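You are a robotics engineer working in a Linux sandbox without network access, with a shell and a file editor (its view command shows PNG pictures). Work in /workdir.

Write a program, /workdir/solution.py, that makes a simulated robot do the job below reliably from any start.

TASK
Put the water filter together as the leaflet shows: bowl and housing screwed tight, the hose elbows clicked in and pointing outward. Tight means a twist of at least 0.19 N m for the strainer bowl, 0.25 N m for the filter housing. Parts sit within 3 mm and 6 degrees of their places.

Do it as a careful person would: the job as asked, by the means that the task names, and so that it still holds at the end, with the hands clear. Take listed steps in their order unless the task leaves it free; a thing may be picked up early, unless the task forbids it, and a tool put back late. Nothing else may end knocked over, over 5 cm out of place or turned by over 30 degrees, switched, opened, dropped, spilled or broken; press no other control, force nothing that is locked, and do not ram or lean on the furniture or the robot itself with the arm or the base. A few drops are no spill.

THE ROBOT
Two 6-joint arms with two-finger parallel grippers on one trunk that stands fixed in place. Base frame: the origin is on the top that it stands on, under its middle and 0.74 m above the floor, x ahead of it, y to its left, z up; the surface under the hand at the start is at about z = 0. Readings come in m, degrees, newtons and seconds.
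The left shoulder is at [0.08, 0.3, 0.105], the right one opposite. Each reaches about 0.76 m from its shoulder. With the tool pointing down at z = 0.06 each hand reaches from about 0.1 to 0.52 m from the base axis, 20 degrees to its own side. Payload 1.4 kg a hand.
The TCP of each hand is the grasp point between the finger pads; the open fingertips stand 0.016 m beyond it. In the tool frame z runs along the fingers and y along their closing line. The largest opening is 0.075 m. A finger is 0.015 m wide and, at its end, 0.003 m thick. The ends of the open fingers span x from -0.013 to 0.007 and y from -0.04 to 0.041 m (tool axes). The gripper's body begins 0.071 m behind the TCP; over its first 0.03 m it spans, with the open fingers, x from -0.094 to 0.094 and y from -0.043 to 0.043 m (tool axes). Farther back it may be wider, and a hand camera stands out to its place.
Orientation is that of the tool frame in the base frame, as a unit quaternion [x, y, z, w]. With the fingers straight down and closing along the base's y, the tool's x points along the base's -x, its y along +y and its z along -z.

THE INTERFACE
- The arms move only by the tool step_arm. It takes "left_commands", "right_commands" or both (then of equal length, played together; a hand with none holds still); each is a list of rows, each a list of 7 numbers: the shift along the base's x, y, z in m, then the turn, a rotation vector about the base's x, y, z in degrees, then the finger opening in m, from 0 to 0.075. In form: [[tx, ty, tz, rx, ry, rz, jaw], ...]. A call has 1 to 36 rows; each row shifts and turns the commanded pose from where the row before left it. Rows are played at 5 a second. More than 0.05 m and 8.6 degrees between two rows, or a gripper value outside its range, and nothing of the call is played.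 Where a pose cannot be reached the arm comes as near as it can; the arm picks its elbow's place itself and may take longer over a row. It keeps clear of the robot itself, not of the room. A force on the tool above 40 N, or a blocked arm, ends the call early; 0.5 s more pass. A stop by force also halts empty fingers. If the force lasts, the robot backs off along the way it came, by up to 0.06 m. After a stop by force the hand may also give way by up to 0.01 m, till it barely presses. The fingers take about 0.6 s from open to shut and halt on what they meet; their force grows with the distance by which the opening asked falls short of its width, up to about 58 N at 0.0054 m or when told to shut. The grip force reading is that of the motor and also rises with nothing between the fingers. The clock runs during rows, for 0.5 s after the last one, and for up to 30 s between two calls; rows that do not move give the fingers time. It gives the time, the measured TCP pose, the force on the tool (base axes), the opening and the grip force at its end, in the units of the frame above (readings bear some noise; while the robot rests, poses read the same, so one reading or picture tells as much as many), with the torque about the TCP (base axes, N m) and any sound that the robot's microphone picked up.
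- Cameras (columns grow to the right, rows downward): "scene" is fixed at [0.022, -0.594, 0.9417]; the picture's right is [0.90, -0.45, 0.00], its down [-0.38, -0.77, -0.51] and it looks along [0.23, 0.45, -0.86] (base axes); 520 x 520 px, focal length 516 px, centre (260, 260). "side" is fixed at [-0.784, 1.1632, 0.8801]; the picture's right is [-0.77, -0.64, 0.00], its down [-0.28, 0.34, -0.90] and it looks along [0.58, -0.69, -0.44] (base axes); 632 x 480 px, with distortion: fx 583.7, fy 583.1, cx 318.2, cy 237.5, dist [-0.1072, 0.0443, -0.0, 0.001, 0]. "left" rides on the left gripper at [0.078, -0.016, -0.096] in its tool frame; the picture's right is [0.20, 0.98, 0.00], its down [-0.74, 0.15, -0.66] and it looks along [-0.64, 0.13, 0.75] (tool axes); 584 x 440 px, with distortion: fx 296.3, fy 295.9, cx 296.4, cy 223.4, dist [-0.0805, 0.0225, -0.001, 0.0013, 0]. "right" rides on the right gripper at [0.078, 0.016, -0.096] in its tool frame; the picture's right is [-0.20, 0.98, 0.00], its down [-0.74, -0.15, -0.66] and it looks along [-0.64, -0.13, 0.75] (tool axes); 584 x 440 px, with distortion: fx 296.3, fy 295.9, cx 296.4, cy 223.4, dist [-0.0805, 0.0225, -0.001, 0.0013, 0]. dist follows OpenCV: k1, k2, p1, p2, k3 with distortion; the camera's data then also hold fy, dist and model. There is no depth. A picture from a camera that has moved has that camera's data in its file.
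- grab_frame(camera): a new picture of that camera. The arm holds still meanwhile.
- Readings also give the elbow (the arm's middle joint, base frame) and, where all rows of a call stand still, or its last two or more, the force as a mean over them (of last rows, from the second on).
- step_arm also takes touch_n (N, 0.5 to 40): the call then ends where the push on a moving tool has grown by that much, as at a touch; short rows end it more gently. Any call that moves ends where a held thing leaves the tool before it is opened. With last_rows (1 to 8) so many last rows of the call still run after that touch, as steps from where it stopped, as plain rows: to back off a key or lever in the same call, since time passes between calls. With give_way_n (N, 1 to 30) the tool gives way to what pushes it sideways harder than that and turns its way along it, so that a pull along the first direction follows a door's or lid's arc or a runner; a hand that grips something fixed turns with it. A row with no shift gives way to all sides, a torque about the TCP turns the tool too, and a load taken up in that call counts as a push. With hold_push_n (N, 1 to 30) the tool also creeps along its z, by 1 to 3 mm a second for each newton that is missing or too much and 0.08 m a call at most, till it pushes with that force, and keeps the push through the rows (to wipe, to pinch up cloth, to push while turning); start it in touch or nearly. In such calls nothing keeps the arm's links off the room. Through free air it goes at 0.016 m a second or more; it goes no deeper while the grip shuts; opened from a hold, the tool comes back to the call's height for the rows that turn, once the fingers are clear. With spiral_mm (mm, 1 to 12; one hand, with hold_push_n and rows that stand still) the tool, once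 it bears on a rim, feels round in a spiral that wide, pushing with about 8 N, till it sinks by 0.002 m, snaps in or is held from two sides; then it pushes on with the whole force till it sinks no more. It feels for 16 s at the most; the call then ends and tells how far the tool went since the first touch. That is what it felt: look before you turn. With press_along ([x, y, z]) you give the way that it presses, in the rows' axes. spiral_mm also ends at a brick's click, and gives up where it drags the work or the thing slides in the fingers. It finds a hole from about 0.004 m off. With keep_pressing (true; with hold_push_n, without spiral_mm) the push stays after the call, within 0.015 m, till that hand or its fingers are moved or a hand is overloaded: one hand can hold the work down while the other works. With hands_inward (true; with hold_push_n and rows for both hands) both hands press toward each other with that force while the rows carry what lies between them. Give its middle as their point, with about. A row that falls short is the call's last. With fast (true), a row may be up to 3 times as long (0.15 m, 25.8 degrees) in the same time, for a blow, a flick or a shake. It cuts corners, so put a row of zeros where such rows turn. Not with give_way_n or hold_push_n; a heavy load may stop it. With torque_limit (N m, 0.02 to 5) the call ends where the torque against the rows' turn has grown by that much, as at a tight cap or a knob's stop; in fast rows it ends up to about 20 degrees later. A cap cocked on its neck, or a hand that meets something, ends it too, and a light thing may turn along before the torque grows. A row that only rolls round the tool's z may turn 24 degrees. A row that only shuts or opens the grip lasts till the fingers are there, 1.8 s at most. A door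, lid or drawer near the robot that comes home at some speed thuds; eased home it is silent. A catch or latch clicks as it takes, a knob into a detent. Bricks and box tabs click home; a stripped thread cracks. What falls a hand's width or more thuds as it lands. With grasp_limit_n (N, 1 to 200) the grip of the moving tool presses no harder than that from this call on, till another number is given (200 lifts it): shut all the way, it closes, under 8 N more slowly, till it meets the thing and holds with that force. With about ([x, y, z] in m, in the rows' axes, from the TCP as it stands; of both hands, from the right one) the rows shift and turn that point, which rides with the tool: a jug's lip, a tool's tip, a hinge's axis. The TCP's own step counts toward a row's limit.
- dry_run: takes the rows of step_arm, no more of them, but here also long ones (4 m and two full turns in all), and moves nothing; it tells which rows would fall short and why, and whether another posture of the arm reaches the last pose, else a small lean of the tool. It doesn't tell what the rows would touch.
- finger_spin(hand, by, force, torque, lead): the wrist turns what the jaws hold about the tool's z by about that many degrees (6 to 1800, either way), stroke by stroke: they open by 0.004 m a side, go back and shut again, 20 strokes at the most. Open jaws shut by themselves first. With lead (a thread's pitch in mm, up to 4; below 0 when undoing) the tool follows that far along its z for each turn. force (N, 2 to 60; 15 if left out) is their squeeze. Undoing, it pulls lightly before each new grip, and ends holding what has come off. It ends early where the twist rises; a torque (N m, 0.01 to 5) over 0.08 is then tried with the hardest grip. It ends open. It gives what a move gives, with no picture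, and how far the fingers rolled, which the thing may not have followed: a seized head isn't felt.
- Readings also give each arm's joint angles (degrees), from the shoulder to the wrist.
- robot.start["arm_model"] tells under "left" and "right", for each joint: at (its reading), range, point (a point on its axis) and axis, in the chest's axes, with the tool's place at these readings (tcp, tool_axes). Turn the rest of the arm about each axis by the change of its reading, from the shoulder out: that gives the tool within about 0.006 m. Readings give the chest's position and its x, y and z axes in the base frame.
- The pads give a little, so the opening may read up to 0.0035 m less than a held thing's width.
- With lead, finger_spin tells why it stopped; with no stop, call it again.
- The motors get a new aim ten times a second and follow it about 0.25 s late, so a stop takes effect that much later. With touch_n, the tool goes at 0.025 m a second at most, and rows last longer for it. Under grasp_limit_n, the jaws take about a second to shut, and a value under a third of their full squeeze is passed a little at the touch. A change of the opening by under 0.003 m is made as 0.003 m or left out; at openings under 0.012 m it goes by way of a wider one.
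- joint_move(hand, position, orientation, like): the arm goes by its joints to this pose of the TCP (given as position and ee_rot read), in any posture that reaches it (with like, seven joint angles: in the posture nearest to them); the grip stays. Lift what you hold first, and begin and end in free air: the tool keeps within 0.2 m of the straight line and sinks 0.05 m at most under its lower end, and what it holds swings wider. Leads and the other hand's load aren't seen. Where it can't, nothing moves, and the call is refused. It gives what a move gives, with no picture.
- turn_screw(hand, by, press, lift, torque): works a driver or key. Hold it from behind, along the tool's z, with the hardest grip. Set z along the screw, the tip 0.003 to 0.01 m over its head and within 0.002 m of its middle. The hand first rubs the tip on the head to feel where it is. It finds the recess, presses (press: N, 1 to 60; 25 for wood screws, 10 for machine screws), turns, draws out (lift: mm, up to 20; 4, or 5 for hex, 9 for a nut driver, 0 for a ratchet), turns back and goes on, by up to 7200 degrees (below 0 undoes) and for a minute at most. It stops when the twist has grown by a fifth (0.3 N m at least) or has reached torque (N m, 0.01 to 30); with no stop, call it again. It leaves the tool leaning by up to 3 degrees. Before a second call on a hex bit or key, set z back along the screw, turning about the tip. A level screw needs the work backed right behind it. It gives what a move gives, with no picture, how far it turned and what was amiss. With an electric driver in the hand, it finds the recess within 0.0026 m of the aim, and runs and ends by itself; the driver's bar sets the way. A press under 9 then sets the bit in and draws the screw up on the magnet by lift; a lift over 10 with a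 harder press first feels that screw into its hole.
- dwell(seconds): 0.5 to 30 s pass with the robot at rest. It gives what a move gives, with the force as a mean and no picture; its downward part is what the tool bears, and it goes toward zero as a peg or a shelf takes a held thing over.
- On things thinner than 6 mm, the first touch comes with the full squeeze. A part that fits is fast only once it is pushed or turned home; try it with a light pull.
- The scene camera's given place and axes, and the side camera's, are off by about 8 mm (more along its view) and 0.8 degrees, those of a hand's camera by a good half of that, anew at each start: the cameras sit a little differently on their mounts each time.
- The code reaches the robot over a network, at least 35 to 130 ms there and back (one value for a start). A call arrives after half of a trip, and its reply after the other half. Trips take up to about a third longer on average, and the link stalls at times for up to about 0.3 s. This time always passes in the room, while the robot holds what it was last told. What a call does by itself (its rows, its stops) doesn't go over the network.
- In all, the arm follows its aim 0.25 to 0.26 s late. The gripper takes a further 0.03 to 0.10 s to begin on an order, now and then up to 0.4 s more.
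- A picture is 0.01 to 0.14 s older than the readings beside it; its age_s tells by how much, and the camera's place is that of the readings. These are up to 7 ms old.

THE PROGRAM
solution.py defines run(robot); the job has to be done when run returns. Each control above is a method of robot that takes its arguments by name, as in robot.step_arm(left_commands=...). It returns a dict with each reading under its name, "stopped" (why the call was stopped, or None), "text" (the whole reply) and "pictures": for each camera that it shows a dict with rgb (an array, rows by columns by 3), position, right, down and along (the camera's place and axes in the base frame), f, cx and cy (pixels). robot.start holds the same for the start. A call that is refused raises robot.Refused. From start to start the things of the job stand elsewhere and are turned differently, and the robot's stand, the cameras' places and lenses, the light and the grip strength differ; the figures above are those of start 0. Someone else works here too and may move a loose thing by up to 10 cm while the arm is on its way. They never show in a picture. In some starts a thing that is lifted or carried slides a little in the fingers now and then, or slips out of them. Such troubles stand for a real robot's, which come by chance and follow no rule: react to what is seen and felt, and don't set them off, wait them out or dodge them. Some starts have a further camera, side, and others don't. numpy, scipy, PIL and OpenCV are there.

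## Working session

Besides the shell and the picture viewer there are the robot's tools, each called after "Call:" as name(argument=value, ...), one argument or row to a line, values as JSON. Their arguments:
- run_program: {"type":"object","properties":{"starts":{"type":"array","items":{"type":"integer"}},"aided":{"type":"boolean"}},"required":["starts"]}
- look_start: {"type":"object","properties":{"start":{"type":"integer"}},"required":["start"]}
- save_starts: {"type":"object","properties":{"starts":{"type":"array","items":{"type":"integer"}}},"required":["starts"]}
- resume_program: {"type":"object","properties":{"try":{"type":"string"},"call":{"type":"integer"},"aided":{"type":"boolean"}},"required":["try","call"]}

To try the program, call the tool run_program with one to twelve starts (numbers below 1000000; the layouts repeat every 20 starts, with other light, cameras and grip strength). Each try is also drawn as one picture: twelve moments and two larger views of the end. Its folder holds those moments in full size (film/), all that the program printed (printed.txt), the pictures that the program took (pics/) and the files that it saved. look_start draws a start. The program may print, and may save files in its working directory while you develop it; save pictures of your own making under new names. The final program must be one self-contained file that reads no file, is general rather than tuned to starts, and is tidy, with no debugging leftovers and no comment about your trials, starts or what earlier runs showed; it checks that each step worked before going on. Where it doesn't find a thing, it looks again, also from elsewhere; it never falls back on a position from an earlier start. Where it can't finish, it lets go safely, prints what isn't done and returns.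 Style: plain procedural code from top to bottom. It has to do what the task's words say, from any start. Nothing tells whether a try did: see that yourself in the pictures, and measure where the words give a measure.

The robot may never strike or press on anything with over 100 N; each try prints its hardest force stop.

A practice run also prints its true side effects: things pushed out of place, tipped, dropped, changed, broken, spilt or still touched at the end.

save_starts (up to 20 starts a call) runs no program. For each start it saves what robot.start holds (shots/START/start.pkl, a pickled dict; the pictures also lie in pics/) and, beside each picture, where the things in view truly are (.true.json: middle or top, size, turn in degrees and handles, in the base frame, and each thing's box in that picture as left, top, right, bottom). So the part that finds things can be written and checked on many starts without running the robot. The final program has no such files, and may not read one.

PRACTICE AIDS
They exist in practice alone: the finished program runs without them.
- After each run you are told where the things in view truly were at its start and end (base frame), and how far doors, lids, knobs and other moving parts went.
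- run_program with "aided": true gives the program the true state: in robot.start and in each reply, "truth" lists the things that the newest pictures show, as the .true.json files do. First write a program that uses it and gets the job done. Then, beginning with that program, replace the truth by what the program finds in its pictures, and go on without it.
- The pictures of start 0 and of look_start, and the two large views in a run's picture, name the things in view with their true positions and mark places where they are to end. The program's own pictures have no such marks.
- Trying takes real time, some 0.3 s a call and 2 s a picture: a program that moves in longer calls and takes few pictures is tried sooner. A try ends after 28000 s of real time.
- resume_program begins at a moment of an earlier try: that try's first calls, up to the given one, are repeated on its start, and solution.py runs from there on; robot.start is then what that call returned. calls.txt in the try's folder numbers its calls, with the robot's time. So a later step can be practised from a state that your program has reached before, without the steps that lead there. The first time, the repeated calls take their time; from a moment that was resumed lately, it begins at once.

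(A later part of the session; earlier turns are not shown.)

View /workdir/runs/056_start319/film.png

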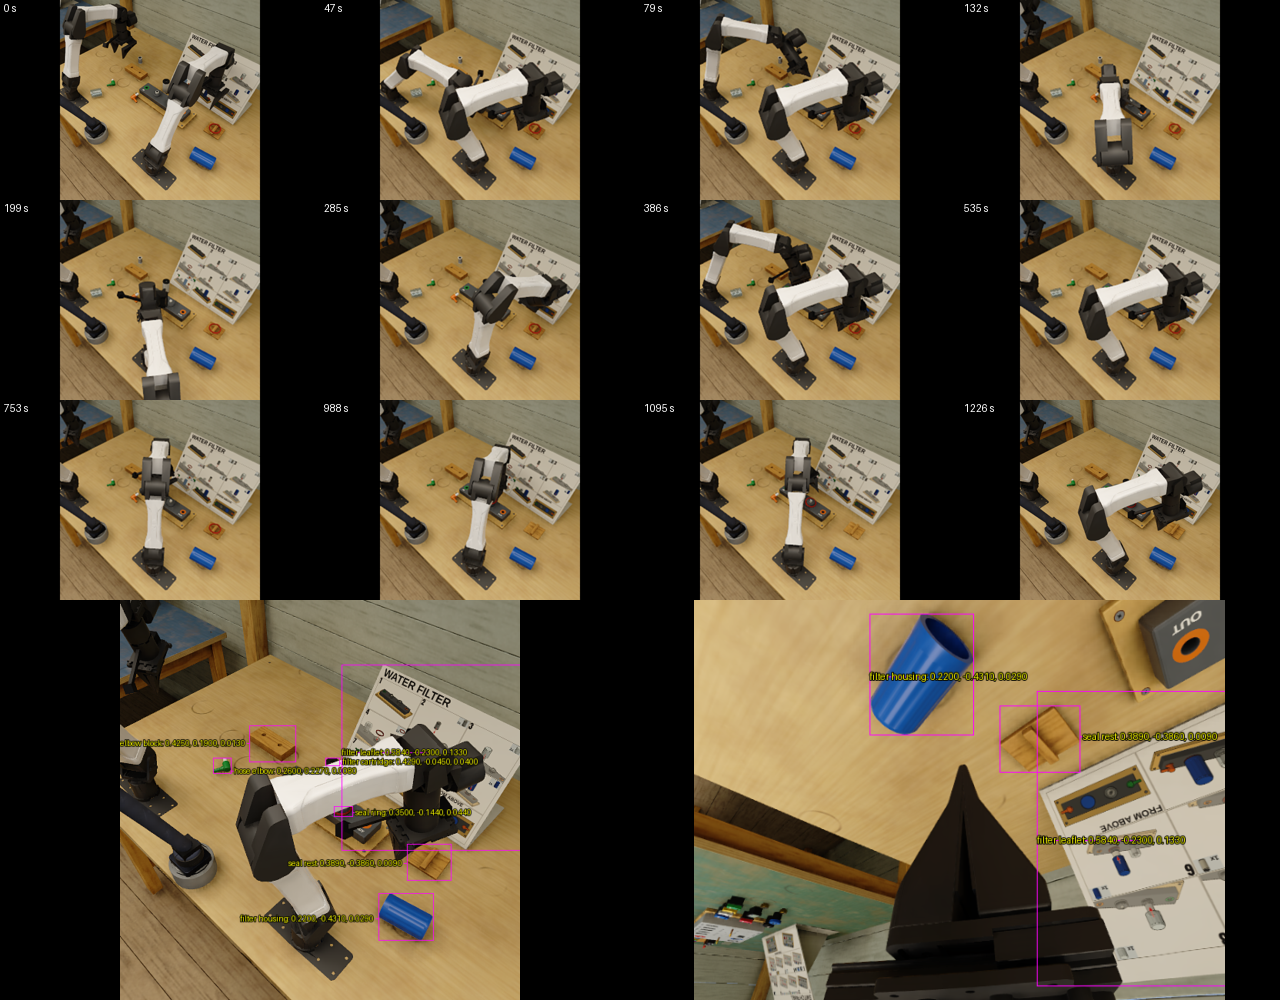

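View /workdir/runs/056_start322/film.png

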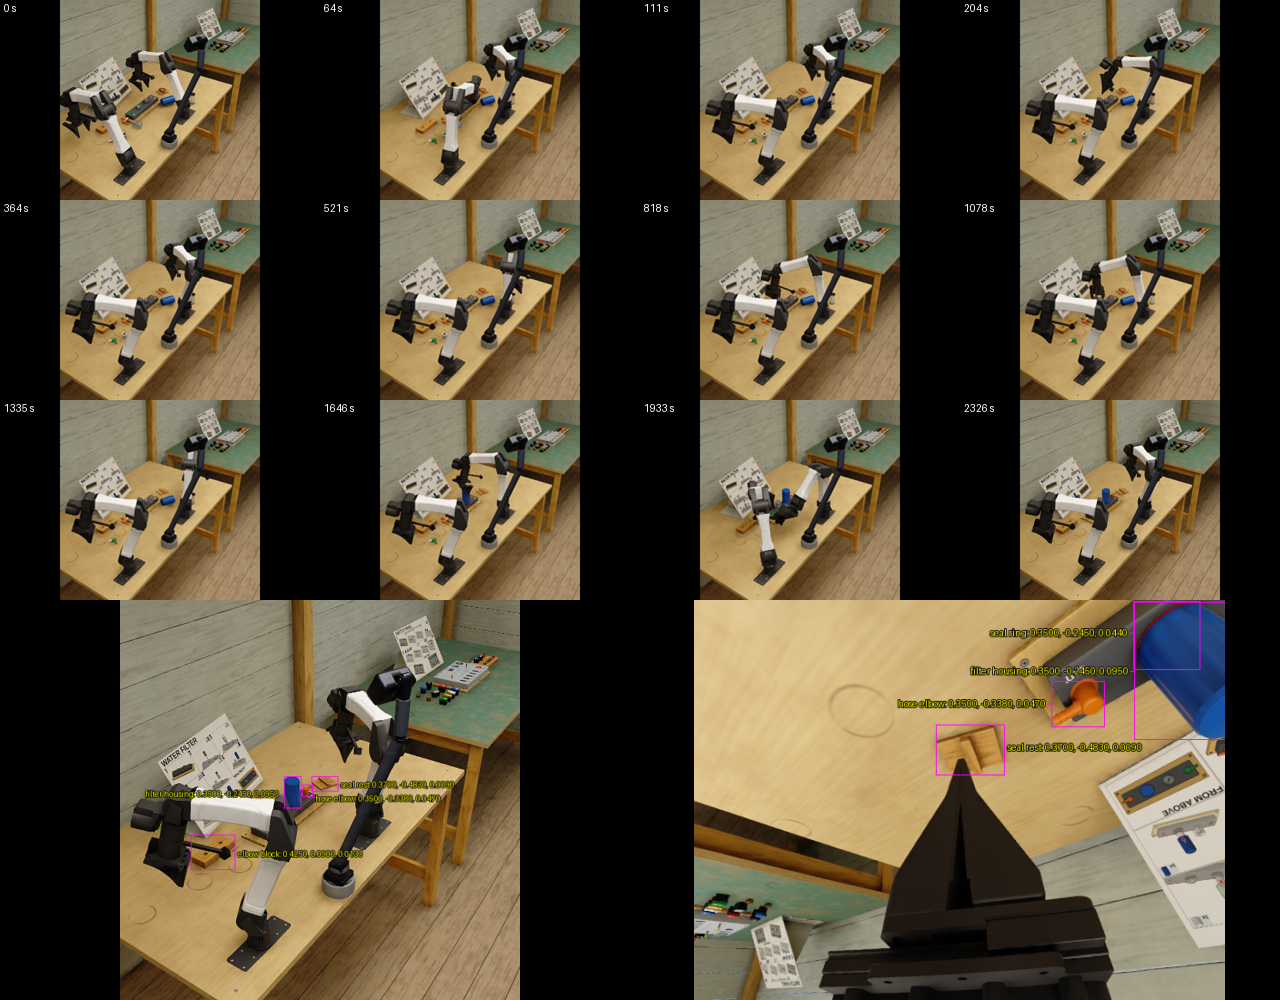

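```bash
cd /workdir/dev; cp ../solution.py final_056.py; cp -r src src_056; cat src/85_steps.py src/90_run.py; tail -60 ../runs/056_start319/calls.txt; ls ../runs/056_start319/pics | tail -30
```

```text
# ---------------------------------------------------------------- the steps of the leaflet

def high_over(hand, there):
    """The load's pose above its place; where the arm reaches so high, with room for a slide in the fingers."""
    arm = arms[hand]
    poses = [at_height(there, entry_height(arm["load"]) + spare) for spare in (SLIDE, SLIDE / 2, 0)]
    for pose in poses[:-1]:
        q = joints_for(hand, tool_for(hand, pose))
        if joint_margin(q) > 3 * DEG and clearance(hand, q[None], arm["gap"], obstacles(hand), load_points(hand))[0] > 2 * TOUCHING:
            return pose
    return poses[-1]


def hold_at(hand, pose, tolerance):
    """Lowers the load to this pose. Returns how far it is still off."""
    lower(hand, pose)
    return settle(hand, tool_for(hand, pose), arms[hand]["in hand"][:3, 3], tolerance)


def bring_down(hand, there):
    """Lines the load up over each narrow place and lowers it to where it is to be let go. Tells
    whether it got there. The finger inside the ring can't pass the top of the boss: it stops just above."""
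    name = arms[hand]["load"]
    _, _, free, narrows = WAY_DOWN[name]
    seen = check_load(hand, [hand])
    if not (park(OTHER[hand]) and seen and all(line_up(hand, at_height(there, height + HOVER), room) for height, room in narrows)):
        return False
    if name == RING:
        below = load_now(hand)[2, 3] - fingertip_height(hand)
        return hold_at(hand, at_height(there, free + max(below, 0)), 0.35 * MM) < 2 * MM and still_holds(hand)
    close = at_height(there, narrows[-1][0] + 2.5 * MM)
    for _ in range(2):
        hold_at(hand, close, 0.5 * MM)
        for feeling in ({}, dict(spiral_mm=3)):
            sink(hand, load_now(hand)[2, 3] - free + MM, **feeling)
            if not still_holds(hand) or load_now(hand)[2, 3] < free + (4 if name in ELBOWS else 2.5) * MM:
                return still_holds(hand)
    return False


def set_on(name):
    """Fetches a part and leaves it on the head. Tells whether that worked; if not, the part is on the bench."""
    hand, there = fetch(name)
    job["heard"] = ""
    for _ in range(3):
        if not carry(hand, high_over(hand, there)):
            break
        if bring_down(hand, there):
            let_go(hand)
            back_off(hand)
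            return True
        if still_holds(hand):
            raise_to(hand, high_over(hand, there))
    if still_holds(hand):
        shun(hand, tool_for(hand, there))
    set_aside(hand)
    return False


def make_fast(name):
    """Does what is left to do for a part that has been set on the head. Tells whether it is home."""
    job["level"] = 0.0
    return (screw_tight if name in TIGHT else click_in if name in ELBOWS else seat_ring if name == RING else is_home)(name)


def install(name):
    """Fits a part. Where the bowl or the housing has come off again, what belongs under it is checked first."""
    for arm in arms.values():
        arm["failed"] = []
    for _ in range(4):
        if set_on(name) and make_fast(name):
            return
        if name in INSIDE and locate(name) and not is_over_seat(name, things[name]) and not is_home(INSIDE[name]):
            install(INSIDE[name])
    raise Unfinished(f"the {name} doesn't go into its place")


def withdraw():
    """Puts down what the hands still hold and takes them away from the work."""
    for hand in arms:
        try:
            if still_holds(hand):
                set_aside(hand)
            park(hand)
        except (Unfinished, job["robot"].Refused) as trouble:
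            print(f"The {hand} hand stays where it is: {trouble}")


def run(robot):
    set_up(robot)
    to_do = list(PARTS)
    try:
        survey()
        while to_do:
            for elbow in ELBOWS if to_do[0] in (GAUZE, CARTRIDGE) else ():
                move_out(elbow)
            install(to_do[0])
            to_do.pop(0)
    except (Unfinished, robot.Refused) as trouble:
        print(f"Stopped: {trouble}. Not fitted: {', '.join(to_do)}.")
    withdraw()
    if not to_do:
        print("The filter is put together.")
422 1102.9 s grab_frame
423 1104.9 s step_arm
424 1109.7 s step_arm
425 1110.9 s step_arm
426 1112.5 s step_arm
427 1113.5 s step_arm
428 1114.6 s step_arm
429 1115.7 s step_arm
430 1116.8 s step_arm
431 1117.9 s step_arm
432 1118.9 s step_arm
433 1120.8 s step_arm
434 1122.8 s step_arm
435 1126.3 s step_arm
436 1128.9 s step_arm
437 1129.1 s grab_frame
438 1135.3 s step_arm
439 1135.4 s grab_frame
440 1137.3 s step_arm
441 1142.6 s step_arm
442 1144.3 s step_arm
443 1145.3 s step_arm
444 1146.4 s step_arm
445 1148.4 s step_arm
446 1150.5 s step_arm
447 1154.0 s step_arm
448 1156.7 s step_arm
449 1156.8 s grab_frame
450 1162.2 s step_arm
451 1162.4 s grab_frame
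452 1164.4 s step_arm
453 1168.7 s step_arm
454 1170.3 s step_arm
455 1171.4 s step_arm
456 1172.4 s step_arm
457 1173.5 s step_arm
458 1174.5 s step_arm
459 1175.6 s step_arm
460 1176.6 s step_arm
461 1177.7 s step_arm
462 1179.6 s step_arm
463 1181.7 s step_arm
464 1185.4 s step_arm
465 1188.6 s step_arm
466 1188.8 s grab_frame
467 1194.8 s step_arm
468 1194.9 s grab_frame
469 1196.9 s step_arm
470 1201.2 s step_arm
471 1202.8 s step_arm
472 1203.9 s step_arm
473 1204.9 s step_arm
474 1207.4 s step_arm
475 1209.6 s step_arm
476 1213.1 s step_arm
477 1215.3 s step_arm
478 1215.5 s grab_frame
479 1219.3 s step_arm
480 1219.4 s grab_frame
481 1225.5 s step_arm
423_left.json
423_left.png
438_right.json
438_right.png
440_right.json
440_right.png
453_right.json
453_right.png
455_right.json
455_right.png
470_right.json
470_right.png
473_right.json
473_right.png
488_right.json
488_right.png
490_right.json
490_right.png
501_right.json
501_right.png
503_right.json
503_right.png
518_right.json
518_right.png
520_right.json
520_right.png
531_right.json
531_right.png
533_right.json
533_right.png
```

```bash
cd /workdir/dev; cat pics.py; grep -n "def seat_ring" -B40 -A60 src/80_screw.py; python3 pics.py 056_start319 400 540 1 3 && cp /tmp/a.png /tmp/a319.png && echo ok
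```

```text
import sys,glob,cv2,numpy as np
run=glob.glob(f'/workdir/runs/{sys.argv[1]}*')[0];a,b=int(sys.argv[2]),int(sys.argv[3]);sc=float(sys.argv[4]) if len(sys.argv)>4 else 0.6;cols=int(sys.argv[5]) if len(sys.argv)>5 else 4
fs=sorted([f for f in glob.glob(run+'/pics/*.png') if a<=int(f.split('/')[-1].split('_')[0])<=b],key=lambda f:int(f.split('/')[-1].split('_')[0]))
ims=[]
for f in fs:
    i=cv2.resize(cv2.imread(f),None,fx=sc,fy=sc,interpolation=cv2.INTER_AREA);cv2.putText(i,f.split('/')[-1][:-4],(4,16),0,0.55,(0,255,255),1);ims.append(i)
h,w=ims[0].shape[:2];W=np.zeros((h*((len(ims)+cols-1)//cols),w*cols,3),np.uint8)
for j,i in enumerate(ims): W[j//cols*h:j//cols*h+h,j%cols*w:j%cols*w+w]=i
print(cv2.imwrite('/tmp/a.png',W),len(ims))
15-        sights = [sight_by_head(view, name) for view in views[-4:]]
16-        share, pose = 0.0, guess
17-        for start in guesses:
18-            if share < BEYOND_DOUBT:
19-                share, pose = max((share, pose), fit_part(name, start, prior, sights, (12, 8, 5, 3, 2)), key=lambda fit: fit[0])
20-        if is_sure(name, share + 0.08):
21-            things[name] = pose
22-            return difference(seat_of(name), pose)
23-    return None
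24-
25-
26-def is_seated(name, off):
27-    """What is on a thread or a spigot can be off in height only."""
28-    if off is None:
29-        return False
30-    if name == RING or name in ELBOWS:
31-        return norm(off[:3]) < 2.2 * MM and norm(off[3:5 if name == RING else 6]) < 3.5 * DEG
32-    return abs(off[2]) < 2.5 * MM and norm(off[:2]) < 5 * MM
33-
34-
35-def is_home(name):
36-    return is_seated(name, find_on_head(name, seat_of(name)))
37-
38-
39-def touch_top(name, poses, gap, start, force):
40-    """Comes down from the height start on a part at one of these poses, with the fingertips
41-    this far apart along its y, till they meet it with this force. Returns the hand."""
42-    _, middle, half = SOLIDS[name][0]
43-    grasps = [dict(grasp_at(middle @ shift(z=half[2]), lean, (0.001, 0.016), gap, 1), opening=gap) for lean in (0, -10, 10, 20)]
44-    for _ in range(4):
45-        for _, hand, grasp, pose in holds_at(name, poses, start, product(arms, grasps))[:1]:
46-            tool = pose @ grasp["pose"]
47-            if come_to(hand, tool, gap):
48-                glide(hand, shift(z=start) @ tool, step=0.008)
49-                settle(hand, shift(z=start) @ tool)
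50-                glide(hand, shift(z=-0.004) @ tool, step=0.004, touch_n=force)
51-                return hand
52-    raise Unfinished(f"no hand can press the {name} down")
53-
54-
55:def seat_ring(name):
56-    """Presses the ring down where it hangs on the boss. Tells whether it lies on the head."""
57-    for _ in range(6):
58-        seat, off = seat_of(name), find_on_head(name, seat_of(name))
59-        if off is None or is_seated(name, off):
60-            return off is not None
61-        level = frame(axes(UP, seat[:3, :3] @ [off[3], off[4], 0]), seat[:3, 3]) @ turned(Z, np.radians([0, 180]))
62-        back_off(touch_top(name, level, 0.049, 0.022, 8))
63-    return False
64-
65-
66-# ---------------------------------------------------------------- screwing
67-
68-STROKE_STEP = 6 * DEG
69-TIGHT = {BOWL: 0.19, HOUSING: 0.25}
70-TWIST_DOUBT = 0.15   # how much of a twist that is read may be the joints' friction, in N m
71-MOST_TURNS = 5.5
72-
73-
74-def longest_run(good):
75-    """The first index and the length of the longest run of True."""
76-    edges = np.flatnonzero(np.diff(np.r_[0, good, 0].astype(int))).reshape(-1, 2)
77-    return max(((a, b - a) for a, b in edges), key=lambda run: run[1], default=(0, 0))
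78-
79-
80-def plan_strokes(name):
81-    """The hand and grasp that can turn an upright part farthest clockwise, and the tool's poses along that stroke."""
82-    radius, height = SIZE[name]
83-    poses = frame(None, things[name][:3, 3]) @ turned(Z, -np.arange(0, 4 * math.pi, STROKE_STEP))
84-    best = (0, None, None, None)
85-    for hand in arms:
86-        for lean in (0, 8, 16, 25, -8, -16, 35):
87-            grasp = grasp_at(shift(z=height - 0.016), lean, (-0.001, 0.004), 2 * radius, 1)
88-            ease = np.tile(ease_of(hand, name, grasp, poses[:len(poses) // 2], 0.01), 2)
89-            first, count = longest_run(ease > 0.45)
90-            merit = min(count, 24) * (1 - abs(lean) / 70) * ease[first:first + count].sum() / max(count, 1)
91-            if merit > best[0]:
92-                first += max(count - 26, 0) // 2
93-                best = (merit, hand, grasp, poses[first:first + min(count, 26)] @ grasp["pose"])
94-    require(best[0] > 2, f"no hand can turn the {name}")
95-    return best[1:]
96-
97-
98-def stroke(hand, grasp, tools, force, press, **options):
99-    """Grips, takes the tool through its poses while it presses down by so much, lets go and turns back.
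100-    Returns how many turns it made and the twist that it met at the end; None if the fingers lost the part."""
101-    arm, way = arms[hand], joints_for(hand, tools)
102-    settle(hand, tools[0], tolerance=MM)
103-    set_jaw(hand, 0.0, grasp_limit_n=force)
104-    if abs(arm["gap"] - grasp["width"]) < 0.005:
105-        play(hand, joints_for(hand, shift(z=-press) @ tools), **options)
106-    if abs(arm["gap"] - grasp["width"]) > 0.005:
107-        set_jaw(hand, arm["gap"] + 0.004)
108-        return None
109-    along, reached = tool_now(hand)[:3, 2], norm(way - arm["aim"]).argmin()
110-    twist = min(arm["torque"][2], arm["torque"] @ along / along[2])
111-    set_jaw(hand, grasp["opening"])
112-    play(hand, way[reached::-1])
113-    return reached * STROKE_STEP / (2 * math.pi), twist
114-
115-
True 19
ok
```

View /tmp/a319.png

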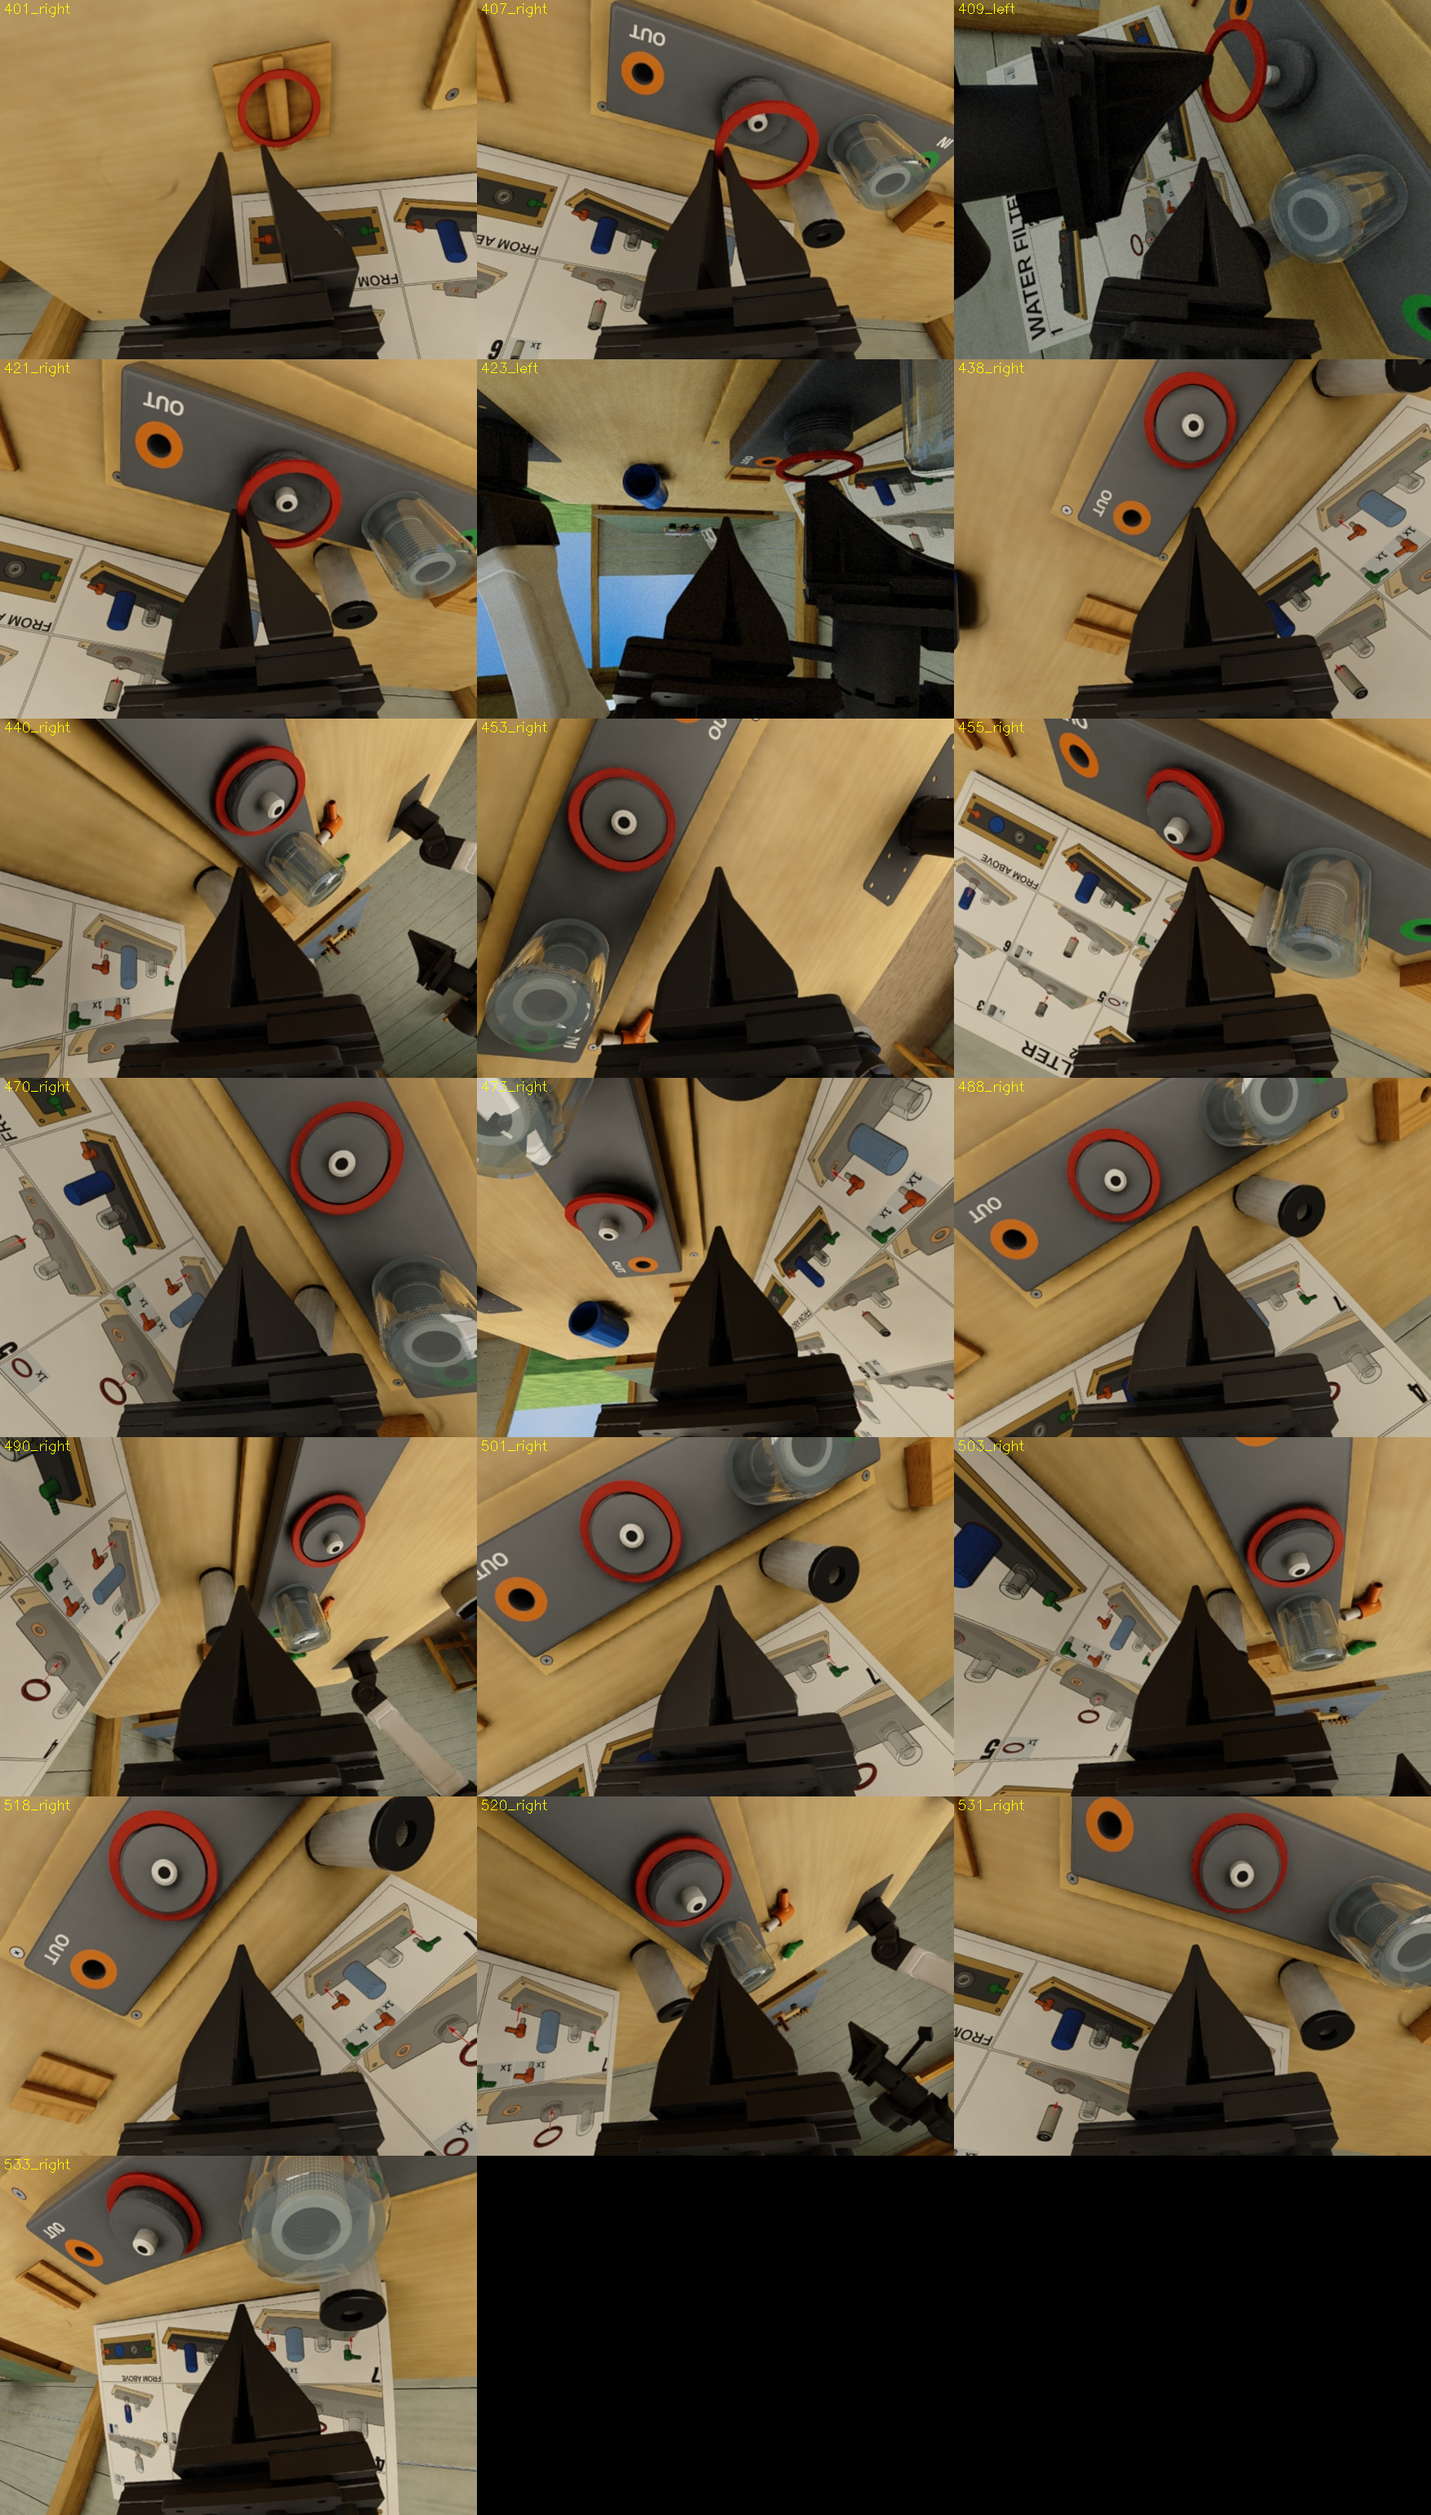

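```bash
cd /workdir/dev; sed -n 1,24p src/80_screw.py; cat src/55_parts.py
```

```text
# ---------------------------------------------------------------- checking a part on the head

def find_on_head(name, guess):
    """Looks at a part that should be about at this pose on the head; it may lean, and an elbow may be turned any way.
    Returns how far it is off its seat, or None if it doesn't show there."""
    things[name], views, guesses = guess, [], [shift(z=up) @ guess for up in (0, 0.004, 0.008, 0.016)]
    prior = spread((3 * MM, 3 * MM, 5 * MM), (4 * DEG, 4 * DEG, 15 * DEG), shift(*-MIDDLE[name]))
    if name in ELBOWS:
        prior = spread((0.5 * MM, 0.5 * MM, 4 * MM), (1.5 * DEG, 1.5 * DEG, 15 * DEG), shift(z=-0.012))
        guesses += [shift(z=up) @ guess @ turned(Z, a * DEG) for up in (0, 0.008) for a in range(10, 360, 20)]
    elif name != RING:
        guesses += [guess @ turned(Z, a * DEG) @ shift(-0.004) @ turned(Y, 14 * DEG) for a in range(0, 360, 45)]
    for _ in range(3):
        views += close_views(name)
        sights = [sight_by_head(view, name) for view in views[-4:]]
        share, pose = 0.0, guess
        for start in guesses:
            if share < BEYOND_DOUBT:
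                share, pose = max((share, pose), fit_part(name, start, prior, sights, (12, 8, 5, 3, 2)), key=lambda fit: fit[0])
        if is_sure(name, share + 0.08):
            things[name] = pose
            return difference(seat_of(name), pose)
    return None

# ---------------------------------------------------------------- the parts and what else is on the bench
# A part's frame lies in the end that goes down, with z along its axis; an elbow's spout points along x.

GAUZE, BOWL, RING, CARTRIDGE, HOUSING = "gauze strainer", "strainer bowl", "seal ring", "filter cartridge", "filter housing"
ELBOWS = tuple(PORT)
BLOCK, REST, LEAFLET = "elbow block", "seal rest", "leaflet"
PARTS = (GAUZE, BOWL, RING, CARTRIDGE, HOUSING) + ELBOWS
SIZE = {GAUZE: (0.013, 0.04), BOWL: (0.024, 0.058), RING: (0.0285, 0.004), CARTRIDGE: (0.019, 0.08), HOUSING: (0.0285, 0.098)}
STEM, SPOUT = 0.019, shift(z=0.0364) @ turned(Y, 90 * DEG)
ELBOW = [tube(0.0102, STEM, 0.047), tube(0.006, 0, STEM)] + placed(SPOUT, [tube(0.0056, 0, 0.0377)])
FACE = turned(X, -26.4 * DEG)
SOLIDS = {name: [tube(radius, 0, height)] for name, (radius, height) in SIZE.items()} | dict.fromkeys(ELBOWS, ELBOW) | {
    "head": [BOARD, HEAD_BODY] + BOSSES,
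    BLOCK: [box((-0.07, -0.03, 0), (0.07, 0.03, 0.026))],
    REST: [box((-0.04, -0.035, 0), (0.04, 0.035, 0.008)), box((-0.007, -0.035, 0), (0.007, 0.035, 0.018))],
    LEAFLET: placed(FACE, [box((-0.21, 0, 0), (0.21, 0.06, 0.3))]) + [box((-0.21, 0.07, 0), (0.21, 0.2, 0.14))]}
MIDDLE = {name: solids[0][1][:3, 3] for name, solids in SOLIDS.items()} | dict.fromkeys(ELBOWS, np.array([0.007, 0, 0.029]))
MIDDLE[LEAFLET] = np.zeros(3)


def capped_outline(name, cap, body, bore, cap_tone, body_tone, eye):
    """A round part with a cap of another colour on each end."""
    radius, height = SIZE[name]
    rows = [unhidden(lathe([(radius, z), (radius, z + cap)], cap_tone, eye, 0.002), eye,
                     [tube(body - 0.0015, cap + MM, height - cap - MM), tube(radius, height - cap - z, height - z)])
            for z in (0, height - cap)]
    if body_tone:
        rows.append(unhidden(flanks(0, 0, cap + MM, height - cap - MM, body, body_tone, eye, 12), eye,
                             [tube(radius - MM, z, z + cap - MM) for z in (0, height - cap + MM)]))
    if bore and abs(unit(eye - MIDDLE[name])[2]) > 0.35:
        rows.append(circle(0, 0, height * (eye[2] > height / 2), bore, DARK, 24))
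    return np.vstack(rows)


def elbow_outline(tone, eye, in_port):
    """Edges in front of the elbow's own colour don't show; a port has a ring of that colour."""
    body, stem, spout = ELBOW
    side = apply(inv(SPOUT), eye)
    barbs = [flanks(0, 0, z, z + 0.002, radius, tone, side, 1) for start in (0.014, 0.02, 0.026, 0.032)
             for z, radius in ((start + 0.001, 0.0055), (start + 0.003, 0.0052))]
    barbs = moved(SPOUT, np.vstack(barbs + [lathe([(-0.0052, 0.036), (0.0048, 0.0379)], tone, side, 0.002)]))
    trunk = lathe([(0.0101, STEM), (0.0101, 0.045), (0.0083, 0.0468)], tone, eye, 0.002)
    rows = []
    for edges, other in ((trunk, placed(SPOUT, [tube(0.007, 0.004, 0.014)]) + [spout]), (barbs, [body])):
        alike = other + [tube(0.014, STEM - MM, STEM)] if in_port else other
        rows.append(edges[~hidden(eye + 2 * (edges[:, :3] - eye), eye, alike, 0.5 * MM)])
    pin = lathe([(0.0046, 0), (0.006, 0.0014), (-0.006, STEM)], WHITE, eye, 0.002)
    return np.vstack([unhidden(np.vstack(rows), eye, [stem])] + [unhidden(pin, eye, [body, spout])] * (not in_port))


def outline_of(name, pose):
    """The function that gives the outline of a thing at about this pose, as seen from an eye in its own frame.
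    In its place, the gauze's grey sides don't show against the head. The clear bowl shows by its tint only
    where it lies; where it stands, by its rim or its end."""
    in_place = is_over_seat(name, pose) and (name == BOWL or pose[2, 3] < seat_of(name)[2, 3] + 0.006)
    lies_high = abs(pose[2, 2]) < 0.6 and pose[2, 3] > HEAD_TOP

    def outline(eye):
        if name in ELBOWS:
            return elbow_outline(GREEN if name == ELBOWS[0] else RED, eye, in_place)
        if name == GAUZE:
            return capped_outline(name, 0.003, 0.0123, 0.0092, WHITE, None if in_place else WHITE if lies_high else GREY, eye)
        if name == CARTRIDGE:
            return capped_outline(name, 0.005, 0.0182, 0, DARK, WHITE, eye)
        if name == BOWL and in_place:
            return lathe([(0.024, 0), (0.024, 0.0535), (0.0205, 0.0575)], WHITE, eye)
        if name == BOWL and pose[2, 2] < -0.8:
            return np.vstack([circle(0, 0, 0, 0.024, GREY, 48), circle(0, 0, 0, 0.0198, WOODY, 40)])
        if name == BOWL:
            return circle(0, 0, 0.055, 0.0205, GREY, 64) if pose[2, 2] > 0.8 else lathe([(0.021, 0.0007), (0.021, 0.0573)], GREY, eye)
        if name == HOUSING:
            rows = lathe([(0.0285, 0), (0.0285, 0.0938), (0.0245, 0.098)], BLUE, eye)
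            return np.vstack([rows, circle(0, 0, 0, 0.0235, DARK)]) if unit(eye)[2] < -0.25 else rows
        if name == RING:
            bore = np.vstack([circle(0, 0, z, 0.0234, GREEN, 48) for z in (0, 0.004)])
            bore[:, 6:9] *= -1
            bore[:, 9:] *= -1
            return np.vstack([lathe([(0.0285, 0), (0.0285, 0.004)], RED, eye),
                              bore[(facing(bore, eye) < 0) == ((bore[:, 2] > 0.002) == (eye[2] > 0.002))]])
        if name == BLOCK:
            return np.vstack([box_outline(SOLIDS[name][0], WOODY, eye, 0.005)]
                             + [circle(x, 0, 0.026, 0.0066, DARK, 16) for x in (-0.035, 0.035)])
        if name == REST:
            return np.vstack([unhidden(box_outline(SOLIDS[name][0], WOODY, eye, 0.003), eye, SOLIDS[name][1:])]
                             + [segment((x, -0.015, 0.018), (x, 0.015, 0.018), (np.sign(x), 0, 0), LIGHT, 14)
                                for x in (-0.0067, 0.0067)])
        return moved(FACE, np.vstack([segment((-0.21, 0, 0), (0.21, 0, 0), -UP, GREY, 50)]
                                     + [segment((x, 0, 0), (x, 0, 0.12), (np.sign(x), 0, 0), WHITE, 16) for x in (-0.21, 0.21)]))
    return outline


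def ways_to_rest(name):
    """The poses in which a thing can stay on the bench, about its middle, each with
    the range of turns in which it looks different."""
    if name in ELBOWS:
        lying = [shift(z=0.0092) @ turned(Y, 7.5 * DEG) @ turned(X, a * DEG) @ shift(*-MIDDLE[name]) for a in (-90, 90)]
        on_its_head = shift(z=0.0178) @ turned(Y, 11 * DEG) @ turned(X, math.pi) @ shift(*-MIDDLE[name])
        return [(pose, 360) for pose in lying + [shift(-MIDDLE[name][0]), on_its_head]]
    if name in SIZE and name != RING:
        radius, height = SIZE[name]
        lying = shift(z=radius) @ turned(Y, 90 * DEG) @ shift(z=-height / 2)
        propped = shift(z=radius + 0.006) @ turned(Y, 90 * DEG + 0.013 / height) @ shift(z=-height / 2)
        mouth_up = shift(z=height) @ turned(X, math.pi)
        return [(lying, 360 if name == HOUSING else 180), (shift(), 1), (mouth_up, 1) if name in INSIDE else (propped, 360)]
    return {RING: [(shift(z=0.018), 1), (shift(), 1)], LEAFLET: [(turned(Z, -150 * DEG), 120)]}.get(name, [(shift(), 180)])


def colour_mask(name, view):
    """The pixels that have the thing's colour."""
    light, red, blue = colours(view)
    if name == ELBOWS[0]:
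        return (red < -0.5) & (blue < 0.6)
    if name == ELBOWS[1]:
        return (red > 0.2) & (red + light / 3 > 0.22) & (blue < -0.1) & (red + blue < 0.35)
    if name == RING:
        return (red > 0.5) & (red + blue > 0.35)
    if name == HOUSING:
        return blue > 0.85
    if name in (BLOCK, REST):
        return (red > 0.06) & (red < 0.36) & (blue < -0.12)
    if name == LEAFLET:
        return (blue > 0.25) & (blue < 0.8) & (light > -0.45)
    return (blue > 0.18) & (blue < 0.8) & (red > -0.55) & (red < 0.05)


def middle_of(name):
    return apply(things[name], MIDDLE[name])


# ---------------------------------------------------------------- the parts' places on the head

# For each part: its place along the head; the height of its lower end when it is home, and where it
# is let go; and the heights of the narrow places on its way down, each with the play that it has there.
WAY_DOWN = {GAUZE: (SMALL_BOSS[0], 0.054, 0.054, [(0.064, 0.9 * MM)]),
            BOWL: (SMALL_BOSS[0], 0.042, 0.05, [(0.094, 2 * MM), (0.054, MM)]),
            RING: (LARGE_BOSS[0], 0.042, 0.059, [(0.062, 0.9 * MM)]),
            CARTRIDGE: (LARGE_BOSS[0], 0.058, 0.058, [(0.068, 0.9 * MM)]),
            HOUSING: (LARGE_BOSS[0], 0.046, 0.053, [(0.138, 2 * MM), (0.058, MM)])} | {
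    name: (x, HEAD_TOP - STEM, 0.034, [(HEAD_TOP, 0.8 * MM)]) for name, x in PORT.items()}
HOVER = 0.009
INSIDE = {BOWL: GAUZE, HOUSING: CARTRIDGE}
SOLIDS["fitted"] = [tube(SIZE[name][0], 0, WAY_DOWN[name][1] + SIZE[name][1], WAY_DOWN[name][0]) for name in (BOWL, HOUSING)]


def entry_height(name):
    """The height of a part's lower end at which it is clear of everything in its place."""
    return WAY_DOWN[name][3][0][0] + HOVER + 0.004


def seat_of(name):
    x, height, _, _ = WAY_DOWN[name]
    return things["head"] @ shift(x, 0, height) @ turned(Z, math.pi * (x < 0))


def at_height(pose, height):
    return shift(z=height - pose[2, 3]) @ pose


def is_over_seat(name, pose):
    return name in WAY_DOWN and norm((pose - seat_of(name))[:2, 3]) < 0.016 and pose[2, 2] > 0.8


def lift_for(name):
    """How far a part has to be lifted to come free."""
    pose = things[name]
    return max(entry_height(name) - pose[2, 3], 0.01) if is_over_seat(name, pose) else 0.04
```

```bash
cd /workdir/dev; ls ../runs/056_start322/pics | grep png | sort -n | tail -32 | tr '\n' ' '; echo; cat build.py; ls x; cat x/full* 2>/dev/null | head -150
```

```text
612_right.png 718_right.png 722_left.png 724_left.png 726_left.png 731_left.png 739_left.png 742_right.png 752_left.png 754_right.png 763_left.png 764_right.png 771_left.png 772_right.png 787_left.png 790_left.png 812_left.png 814_left.png 816_left.png 818_left.png 822_left.png 841_left.png 843_left.png 848_right.png 858_right.png 861_left.png 868_right.png 871_left.png 887_right.png 889_right.png 918_right.png 920_right.png 
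import glob,sys,pickle,base64,zlib
def lib(upto='89'): return ''.join(open(f).read() for f in sorted(glob.glob('/workdir/dev/src/*.py')) if f.split('/')[-1][:2]<=upto)
if __name__=='__main__':
    if len(sys.argv)>1:
        s=lib()+open('/workdir/dev/x/debug.py').read()+open('/workdir/dev/x/spies.py').read()+open('/workdir/dev/x/'+sys.argv[1]+'.py').read()
        if len(sys.argv)>2:
            run=glob.glob(f'/workdir/runs/{sys.argv[2]}*')[0];m=[m for m in pickle.load(open(run+'/dbg.pkl','rb'))['marks'] if m[0]==sys.argv[3]][-1]
            s+='\nRESUME='+repr(base64.b85encode(zlib.compress(pickle.dumps(m))))+'\n';print('resume',run.split('/')[-1],'call',m[1])
    else: s=lib('99').rstrip()+'\n'
    compile(s,'solution.py','exec');open('/workdir/solution.py','w').write(s)
base.py
bowlx.py
debug.py
drop.py
e1.py
e10.py
e11.py
e12.py
e13.py
e14.py
e2.py
e3.py
e4.py
e5.py
e6.py
e7.py
e8.py
e9.py
full.py
knock.py
one.py
recover.py
ringx.py
spies.py
spir.py
strip.py
_set_on=set_on
def set_on(name):
    r=_set_on(name);mark(name+(' on' if r else ' aside'));return r
_pick=pick
def pick(name,plan,views):
    r=_pick(name,plan,views)
    return r
def body(robot):
    at=begin(robot)
    if at is None: survey();mark('survey');print('  found',len(things),'t',clock());at='survey'
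    todo=list(PARTS)
    if at!='survey':
        name,_,how=at.rpartition(' ');todo=todo[todo.index(name)+(how=='done'):]
        if how=='on' and make_fast(name): mark(name+' done');todo.pop(0)
    for name in todo[:globals().get('STEPS',9)]:
        for elbow in ELBOWS if name in (GAUZE, CARTRIDGE) else (): move_out(elbow)
        install(name);mark(name+' done');print('  t',clock(),'cpu',round(time.process_time()))
    for hand in arms: park(hand)
run=guarded(body)
```

```bash
cd /workdir/dev; python3 pics.py 056_start322 787 818 0.8 3; cat x/debug.py x/spies.py x/ringx.py
```

```text
True 6
import pickle,time,copy,traceback,sys,base64,zlib
np.set_printoptions(precision=4,suppress=True,linewidth=170)
DBG={'views':[],'calls':[],'truth':{},'marks':[],'base':0}
_log=open('log.txt','w');_print=print
def print(*a,**k): k.pop('file',None);_print(*a,file=_log,flush=True,**k)
def _state(): return copy.deepcopy(dict(arms={h:{k:v for k,v in a.items() if k not in('lens',)} for h,a in arms.items()},things=things,job={k:v for k,v in job.items() if k not in('robot','sightings')}))
def _truth(r):
    t=r.get('truth')
    if t: DBG['truth']=t
_snap=snap
def snap(hand):
    v=_snap(hand)
    d={k:x for k,x in v.items() if k not in('rgb','mask','border')};d['state']=_state();d['truth']=DBG['truth'];d['call']=len(DBG['calls'])
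    v['n']=len(DBG['views']);DBG['views'].append(d);return v
class Spy:
    def __init__(s,robot): s._r=robot;s.start=robot.start;s.Refused=robot.Refused;_truth(robot.start)
    def __getattr__(s,name):
        def f(**kw):
            r=getattr(s._r,name)(**kw);_truth(r)
            DBG['calls'].append((name,kw,{k:v for k,v in r.items() if k not in('pictures','truth')}))
            extra=[l for l in r['text'].split('\n') if 'out of reach' in l or 'sound' in l.lower()]
            if name!='dry_run' and (r['stopped'] and 'torque' not in r['stopped'] or extra): print('   [',DBG['base']+len(DBG['calls']),'stop:',str(r['stopped'])[:90],str(extra)[:200] if extra else '',']')
            return r
        return f
def mark(label):
    DBG['marks'].append((label,DBG['base']+len(DBG['calls']),_state(),{h:{k:v for k,v in a['lens'].items() if k!='border'} for h,a in arms.items()}));print('== mark',label,'call',DBG['marks'][-1][1],'view',len(DBG['views']))
def begin(robot):
    if 'RESUME' not in globals(): set_up(Spy(robot));return None
    label,n,s,lens=pickle.loads(zlib.decompress(base64.b85decode(RESUME)))
    DBG['base']=n;arms.update(s['arms']);[(a.setdefault('failed',[]),a.setdefault('trail',[])) for a in arms.values()];things.update(s['things']);job['heard']='';job.update(s['job'],robot=Spy(robot),sightings=[])
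    b=np.ones((440,584),bool);b[4:-4,4:-4]=False
    for h in arms: arms[h]['lens']=dict(lens[h],border=b)
    return label
def dump():
    DBG['end']=_state();DBG['sightings']=job.get('sightings')
    pickle.dump(DBG,open('dbg.pkl','wb'))
def mm(x): return (np.asarray(x)*1000).round(1)
def dg(x): return np.degrees(x).round(1)
def tell(p):
    g=p['grasp'];return f"{p['hand']} merit {p['merit']:.2f} lean {np.degrees(angle(g['pose'][:3,2],-UP))*np.sign(g['pose'][2,0]):.0f} w{g['width']*1000:.0f}"+(f" RELAY to {p['there'][:3,3].round(2)} z{p['there'][:3,2].round(1)}" if p['relay'] else '')
def spy_on(name,show):
    f=globals()[name]
    def g(*a,**k):
        n=len(DBG['calls']);r=f(*a,**k);s=show(r,len(DBG['calls'])-n,*a,**k)
        if s: print(' ',name,s)
        return r
    globals()[name]=g
def guarded(body):
    def run(robot):
        try: body(robot)
        except Exception as e: traceback.print_exc(file=_log);_print('EXC',repr(e),[m[0] for m in DBG['marks']][-1:])
        finally: dump()
    return run
spy_on('find_in',lambda r,n,name,*a:f'{name} {r[0]:.2f}/{r[2]}' if not is_sure(name,r[0]-0.08) else '')
spy_on('settle',lambda r,n,*a,**k:f'{r*1000:.1f}mm {n} calls' if r>0.002 else '')
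spy_on('plan_for',lambda r,n,name,*a:name+' '+tell(r))
spy_on('pick',lambda r,n,*a:'' if r else 'FAILED')
spy_on('go',lambda r,n,*a:'' if r else f'FAILED after {n}')
spy_on('find_open_end',lambda r,n,name,views:str([(v['n'],round(float(end_vote(name,v)),1)) for v in views]))
spy_on('close_on',lambda r,n,hand,*a:f"{r} gap {mm(arms[hand]['gap'])} force {DBG['calls'][-1][2][hand+'_grasp_force']}")
def held(r,n,hand,views):
    a=arms[hand];d=difference(inv(a['grasp']['pose']),a['in hand']);return f"{r} views {[v['n'] for v in views]} vs nominal {mm(d[:3])} {dg(d[3:])}"
spy_on('measure_load',held)
def inhead(T): return apply(inv(things['head']),T[:3,3])
spy_on('find_on_head',lambda r,n,name,*a:f'{name} '+('None' if r is None else f'{mm(r[:3])} {dg(r[3:])}'))
spy_on('move_out',lambda r,n,name:f'{name} {n} calls' if n else '')
spy_on('plan_strokes',lambda r,n,name:f"{r[0]} {len(r[2])} lean {dg(angle(r[1]['pose'][:3,2],-UP))}")
spy_on('plan_twist',lambda r,n,name,off:f"{r[0]} {dg(r[2][0])}..{dg(r[2][-1])} w{r[1]['width']*1000:.0f} lean {dg(angle(r[1]['pose'][:3,2],-UP))*np.sign(r[1]['pose'][2,0])}")
spy_on('push',lambda r,n,*a:f'{has_clicked()} {n}')
spy_on('touch_top',lambda r,n,name,*a:f'{r} at {mm(apply(inv(seat_of(name))@tool_now(r),[0.001,0,0.016]))}')
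spy_on('sink',lambda r,n,hand,*a,**k:str(list(k))+str(mm(apply(inv(seat_of(arms[hand]['load'])),load_now(hand)[:3,3]))))
spy_on('high_over',lambda r,n,hand,there:'' if r[2,3]-entry_height(arms[hand]['load'])>0.017 else f"spare {mm(r[2,3]-entry_height(arms[hand]['load']))}")
spy_on('shows_inner_part',lambda r,n,*a:'' if r else 'False')
spy_on('route',lambda r,n,hand,goal,gaps,pad=0:'' if r else f'FAILED pad {pad}')
spy_on('raise_to',lambda r,n,*a:'raised' if n else '')
spy_on('line_up',lambda r,n,*a:'' if r else 'FAILED')
spy_on('bring_down',lambda r,n,hand,there:f"{r} at {mm(apply(inv(seat_of(arms[hand]['load'])),(tool_now(hand)@arms[hand]['in hand'])[:3,3]))}")
spy_on('search_for',lambda r,n,name:f'{name} {mm(middle_of(name))}')
spy_on('set_aside',lambda r,n,*a:'done')
_stroke=stroke
def stroke(*a,**k):
    r=_stroke(*a,**k);print(' ',r if r is None else f'{r[0]*360:.0f}:{r[1]:.2f}',end='');return r
def clock(): return ([0]+[c[2]['time'] for c in DBG['calls'] if 'time' in c[2]])[-1]
def tipz(hand): return apply(tool_now(hand),hand_corners(hand,0.049))[:,2].min()-HEAD_TOP
def show(hand,label,r=None):
    print(label,'tcp',mm(apply(inv(seat_of(RING)),tool_now(hand)[:3,3])),'tip',mm(tipz(hand)),'F',arms[hand]['force'].round(1),'' if r is None else [l[:150] for l in r['text'].split('\n') if not l.startswith(('left','right','chest','stopped in'))])
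def press_ring(off,creep):
    seat=seat_of(RING);job['level']=0.0
    high=seat[:3,:3]@unit([-off[4],off[3],0])
    poses=frame(axes(UP,np.cross(high,UP)),seat[:3,3])@turned(Z,np.radians([0,180]))
    grasps=[dict(grasp_at(shift(z=0.004),lean,(0.001,0.016),0.049,1),opening=0.049) for lean in (0,-10,10,20)]
    holds=holds_at(RING,poses,0.03,[(1,hand,g,None,None) for hand in arms for g in grasps])
    _,hand,grasp,pose,_=holds[0];print('press with',hand,[round(float(h[0]),2) for h in holds])
    tool=pose@grasp['pose']
    come_to(hand,tool,grasp['opening'])
    for k in range(creep):
        glide(hand,shift(z=0.06)@tool);settle(hand,shift(z=0.06)@tool,tolerance=MM);a=tool_now(hand)
        r=play(hand,[arms[hand]['aim']],rest=5+k,hold_push_n=2+k,press_along=[0,0,-1]);arms[hand]['aim']=arms[hand]['q']
        print('creep',mm((tool_now(hand)-a)[:3,3]));show(hand,' now',r)
    glide(hand,shift(z=0.022)@tool);settle(hand,shift(z=0.022)@tool);show(hand,'over')
    r=glide(hand,shift(z=-0.003)@tool,step=0.004,touch_n=8);show(hand,'down',r)
    glide(hand,shift(z=0.04)@tool)
def body(robot):
    begin(robot)
    for k in range(5):
        off=find_on_head(RING,seat_of(RING))
        if norm(off[:3])<0.002: break
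        press_ring(off,4*(k==0))
run=guarded(body)
```

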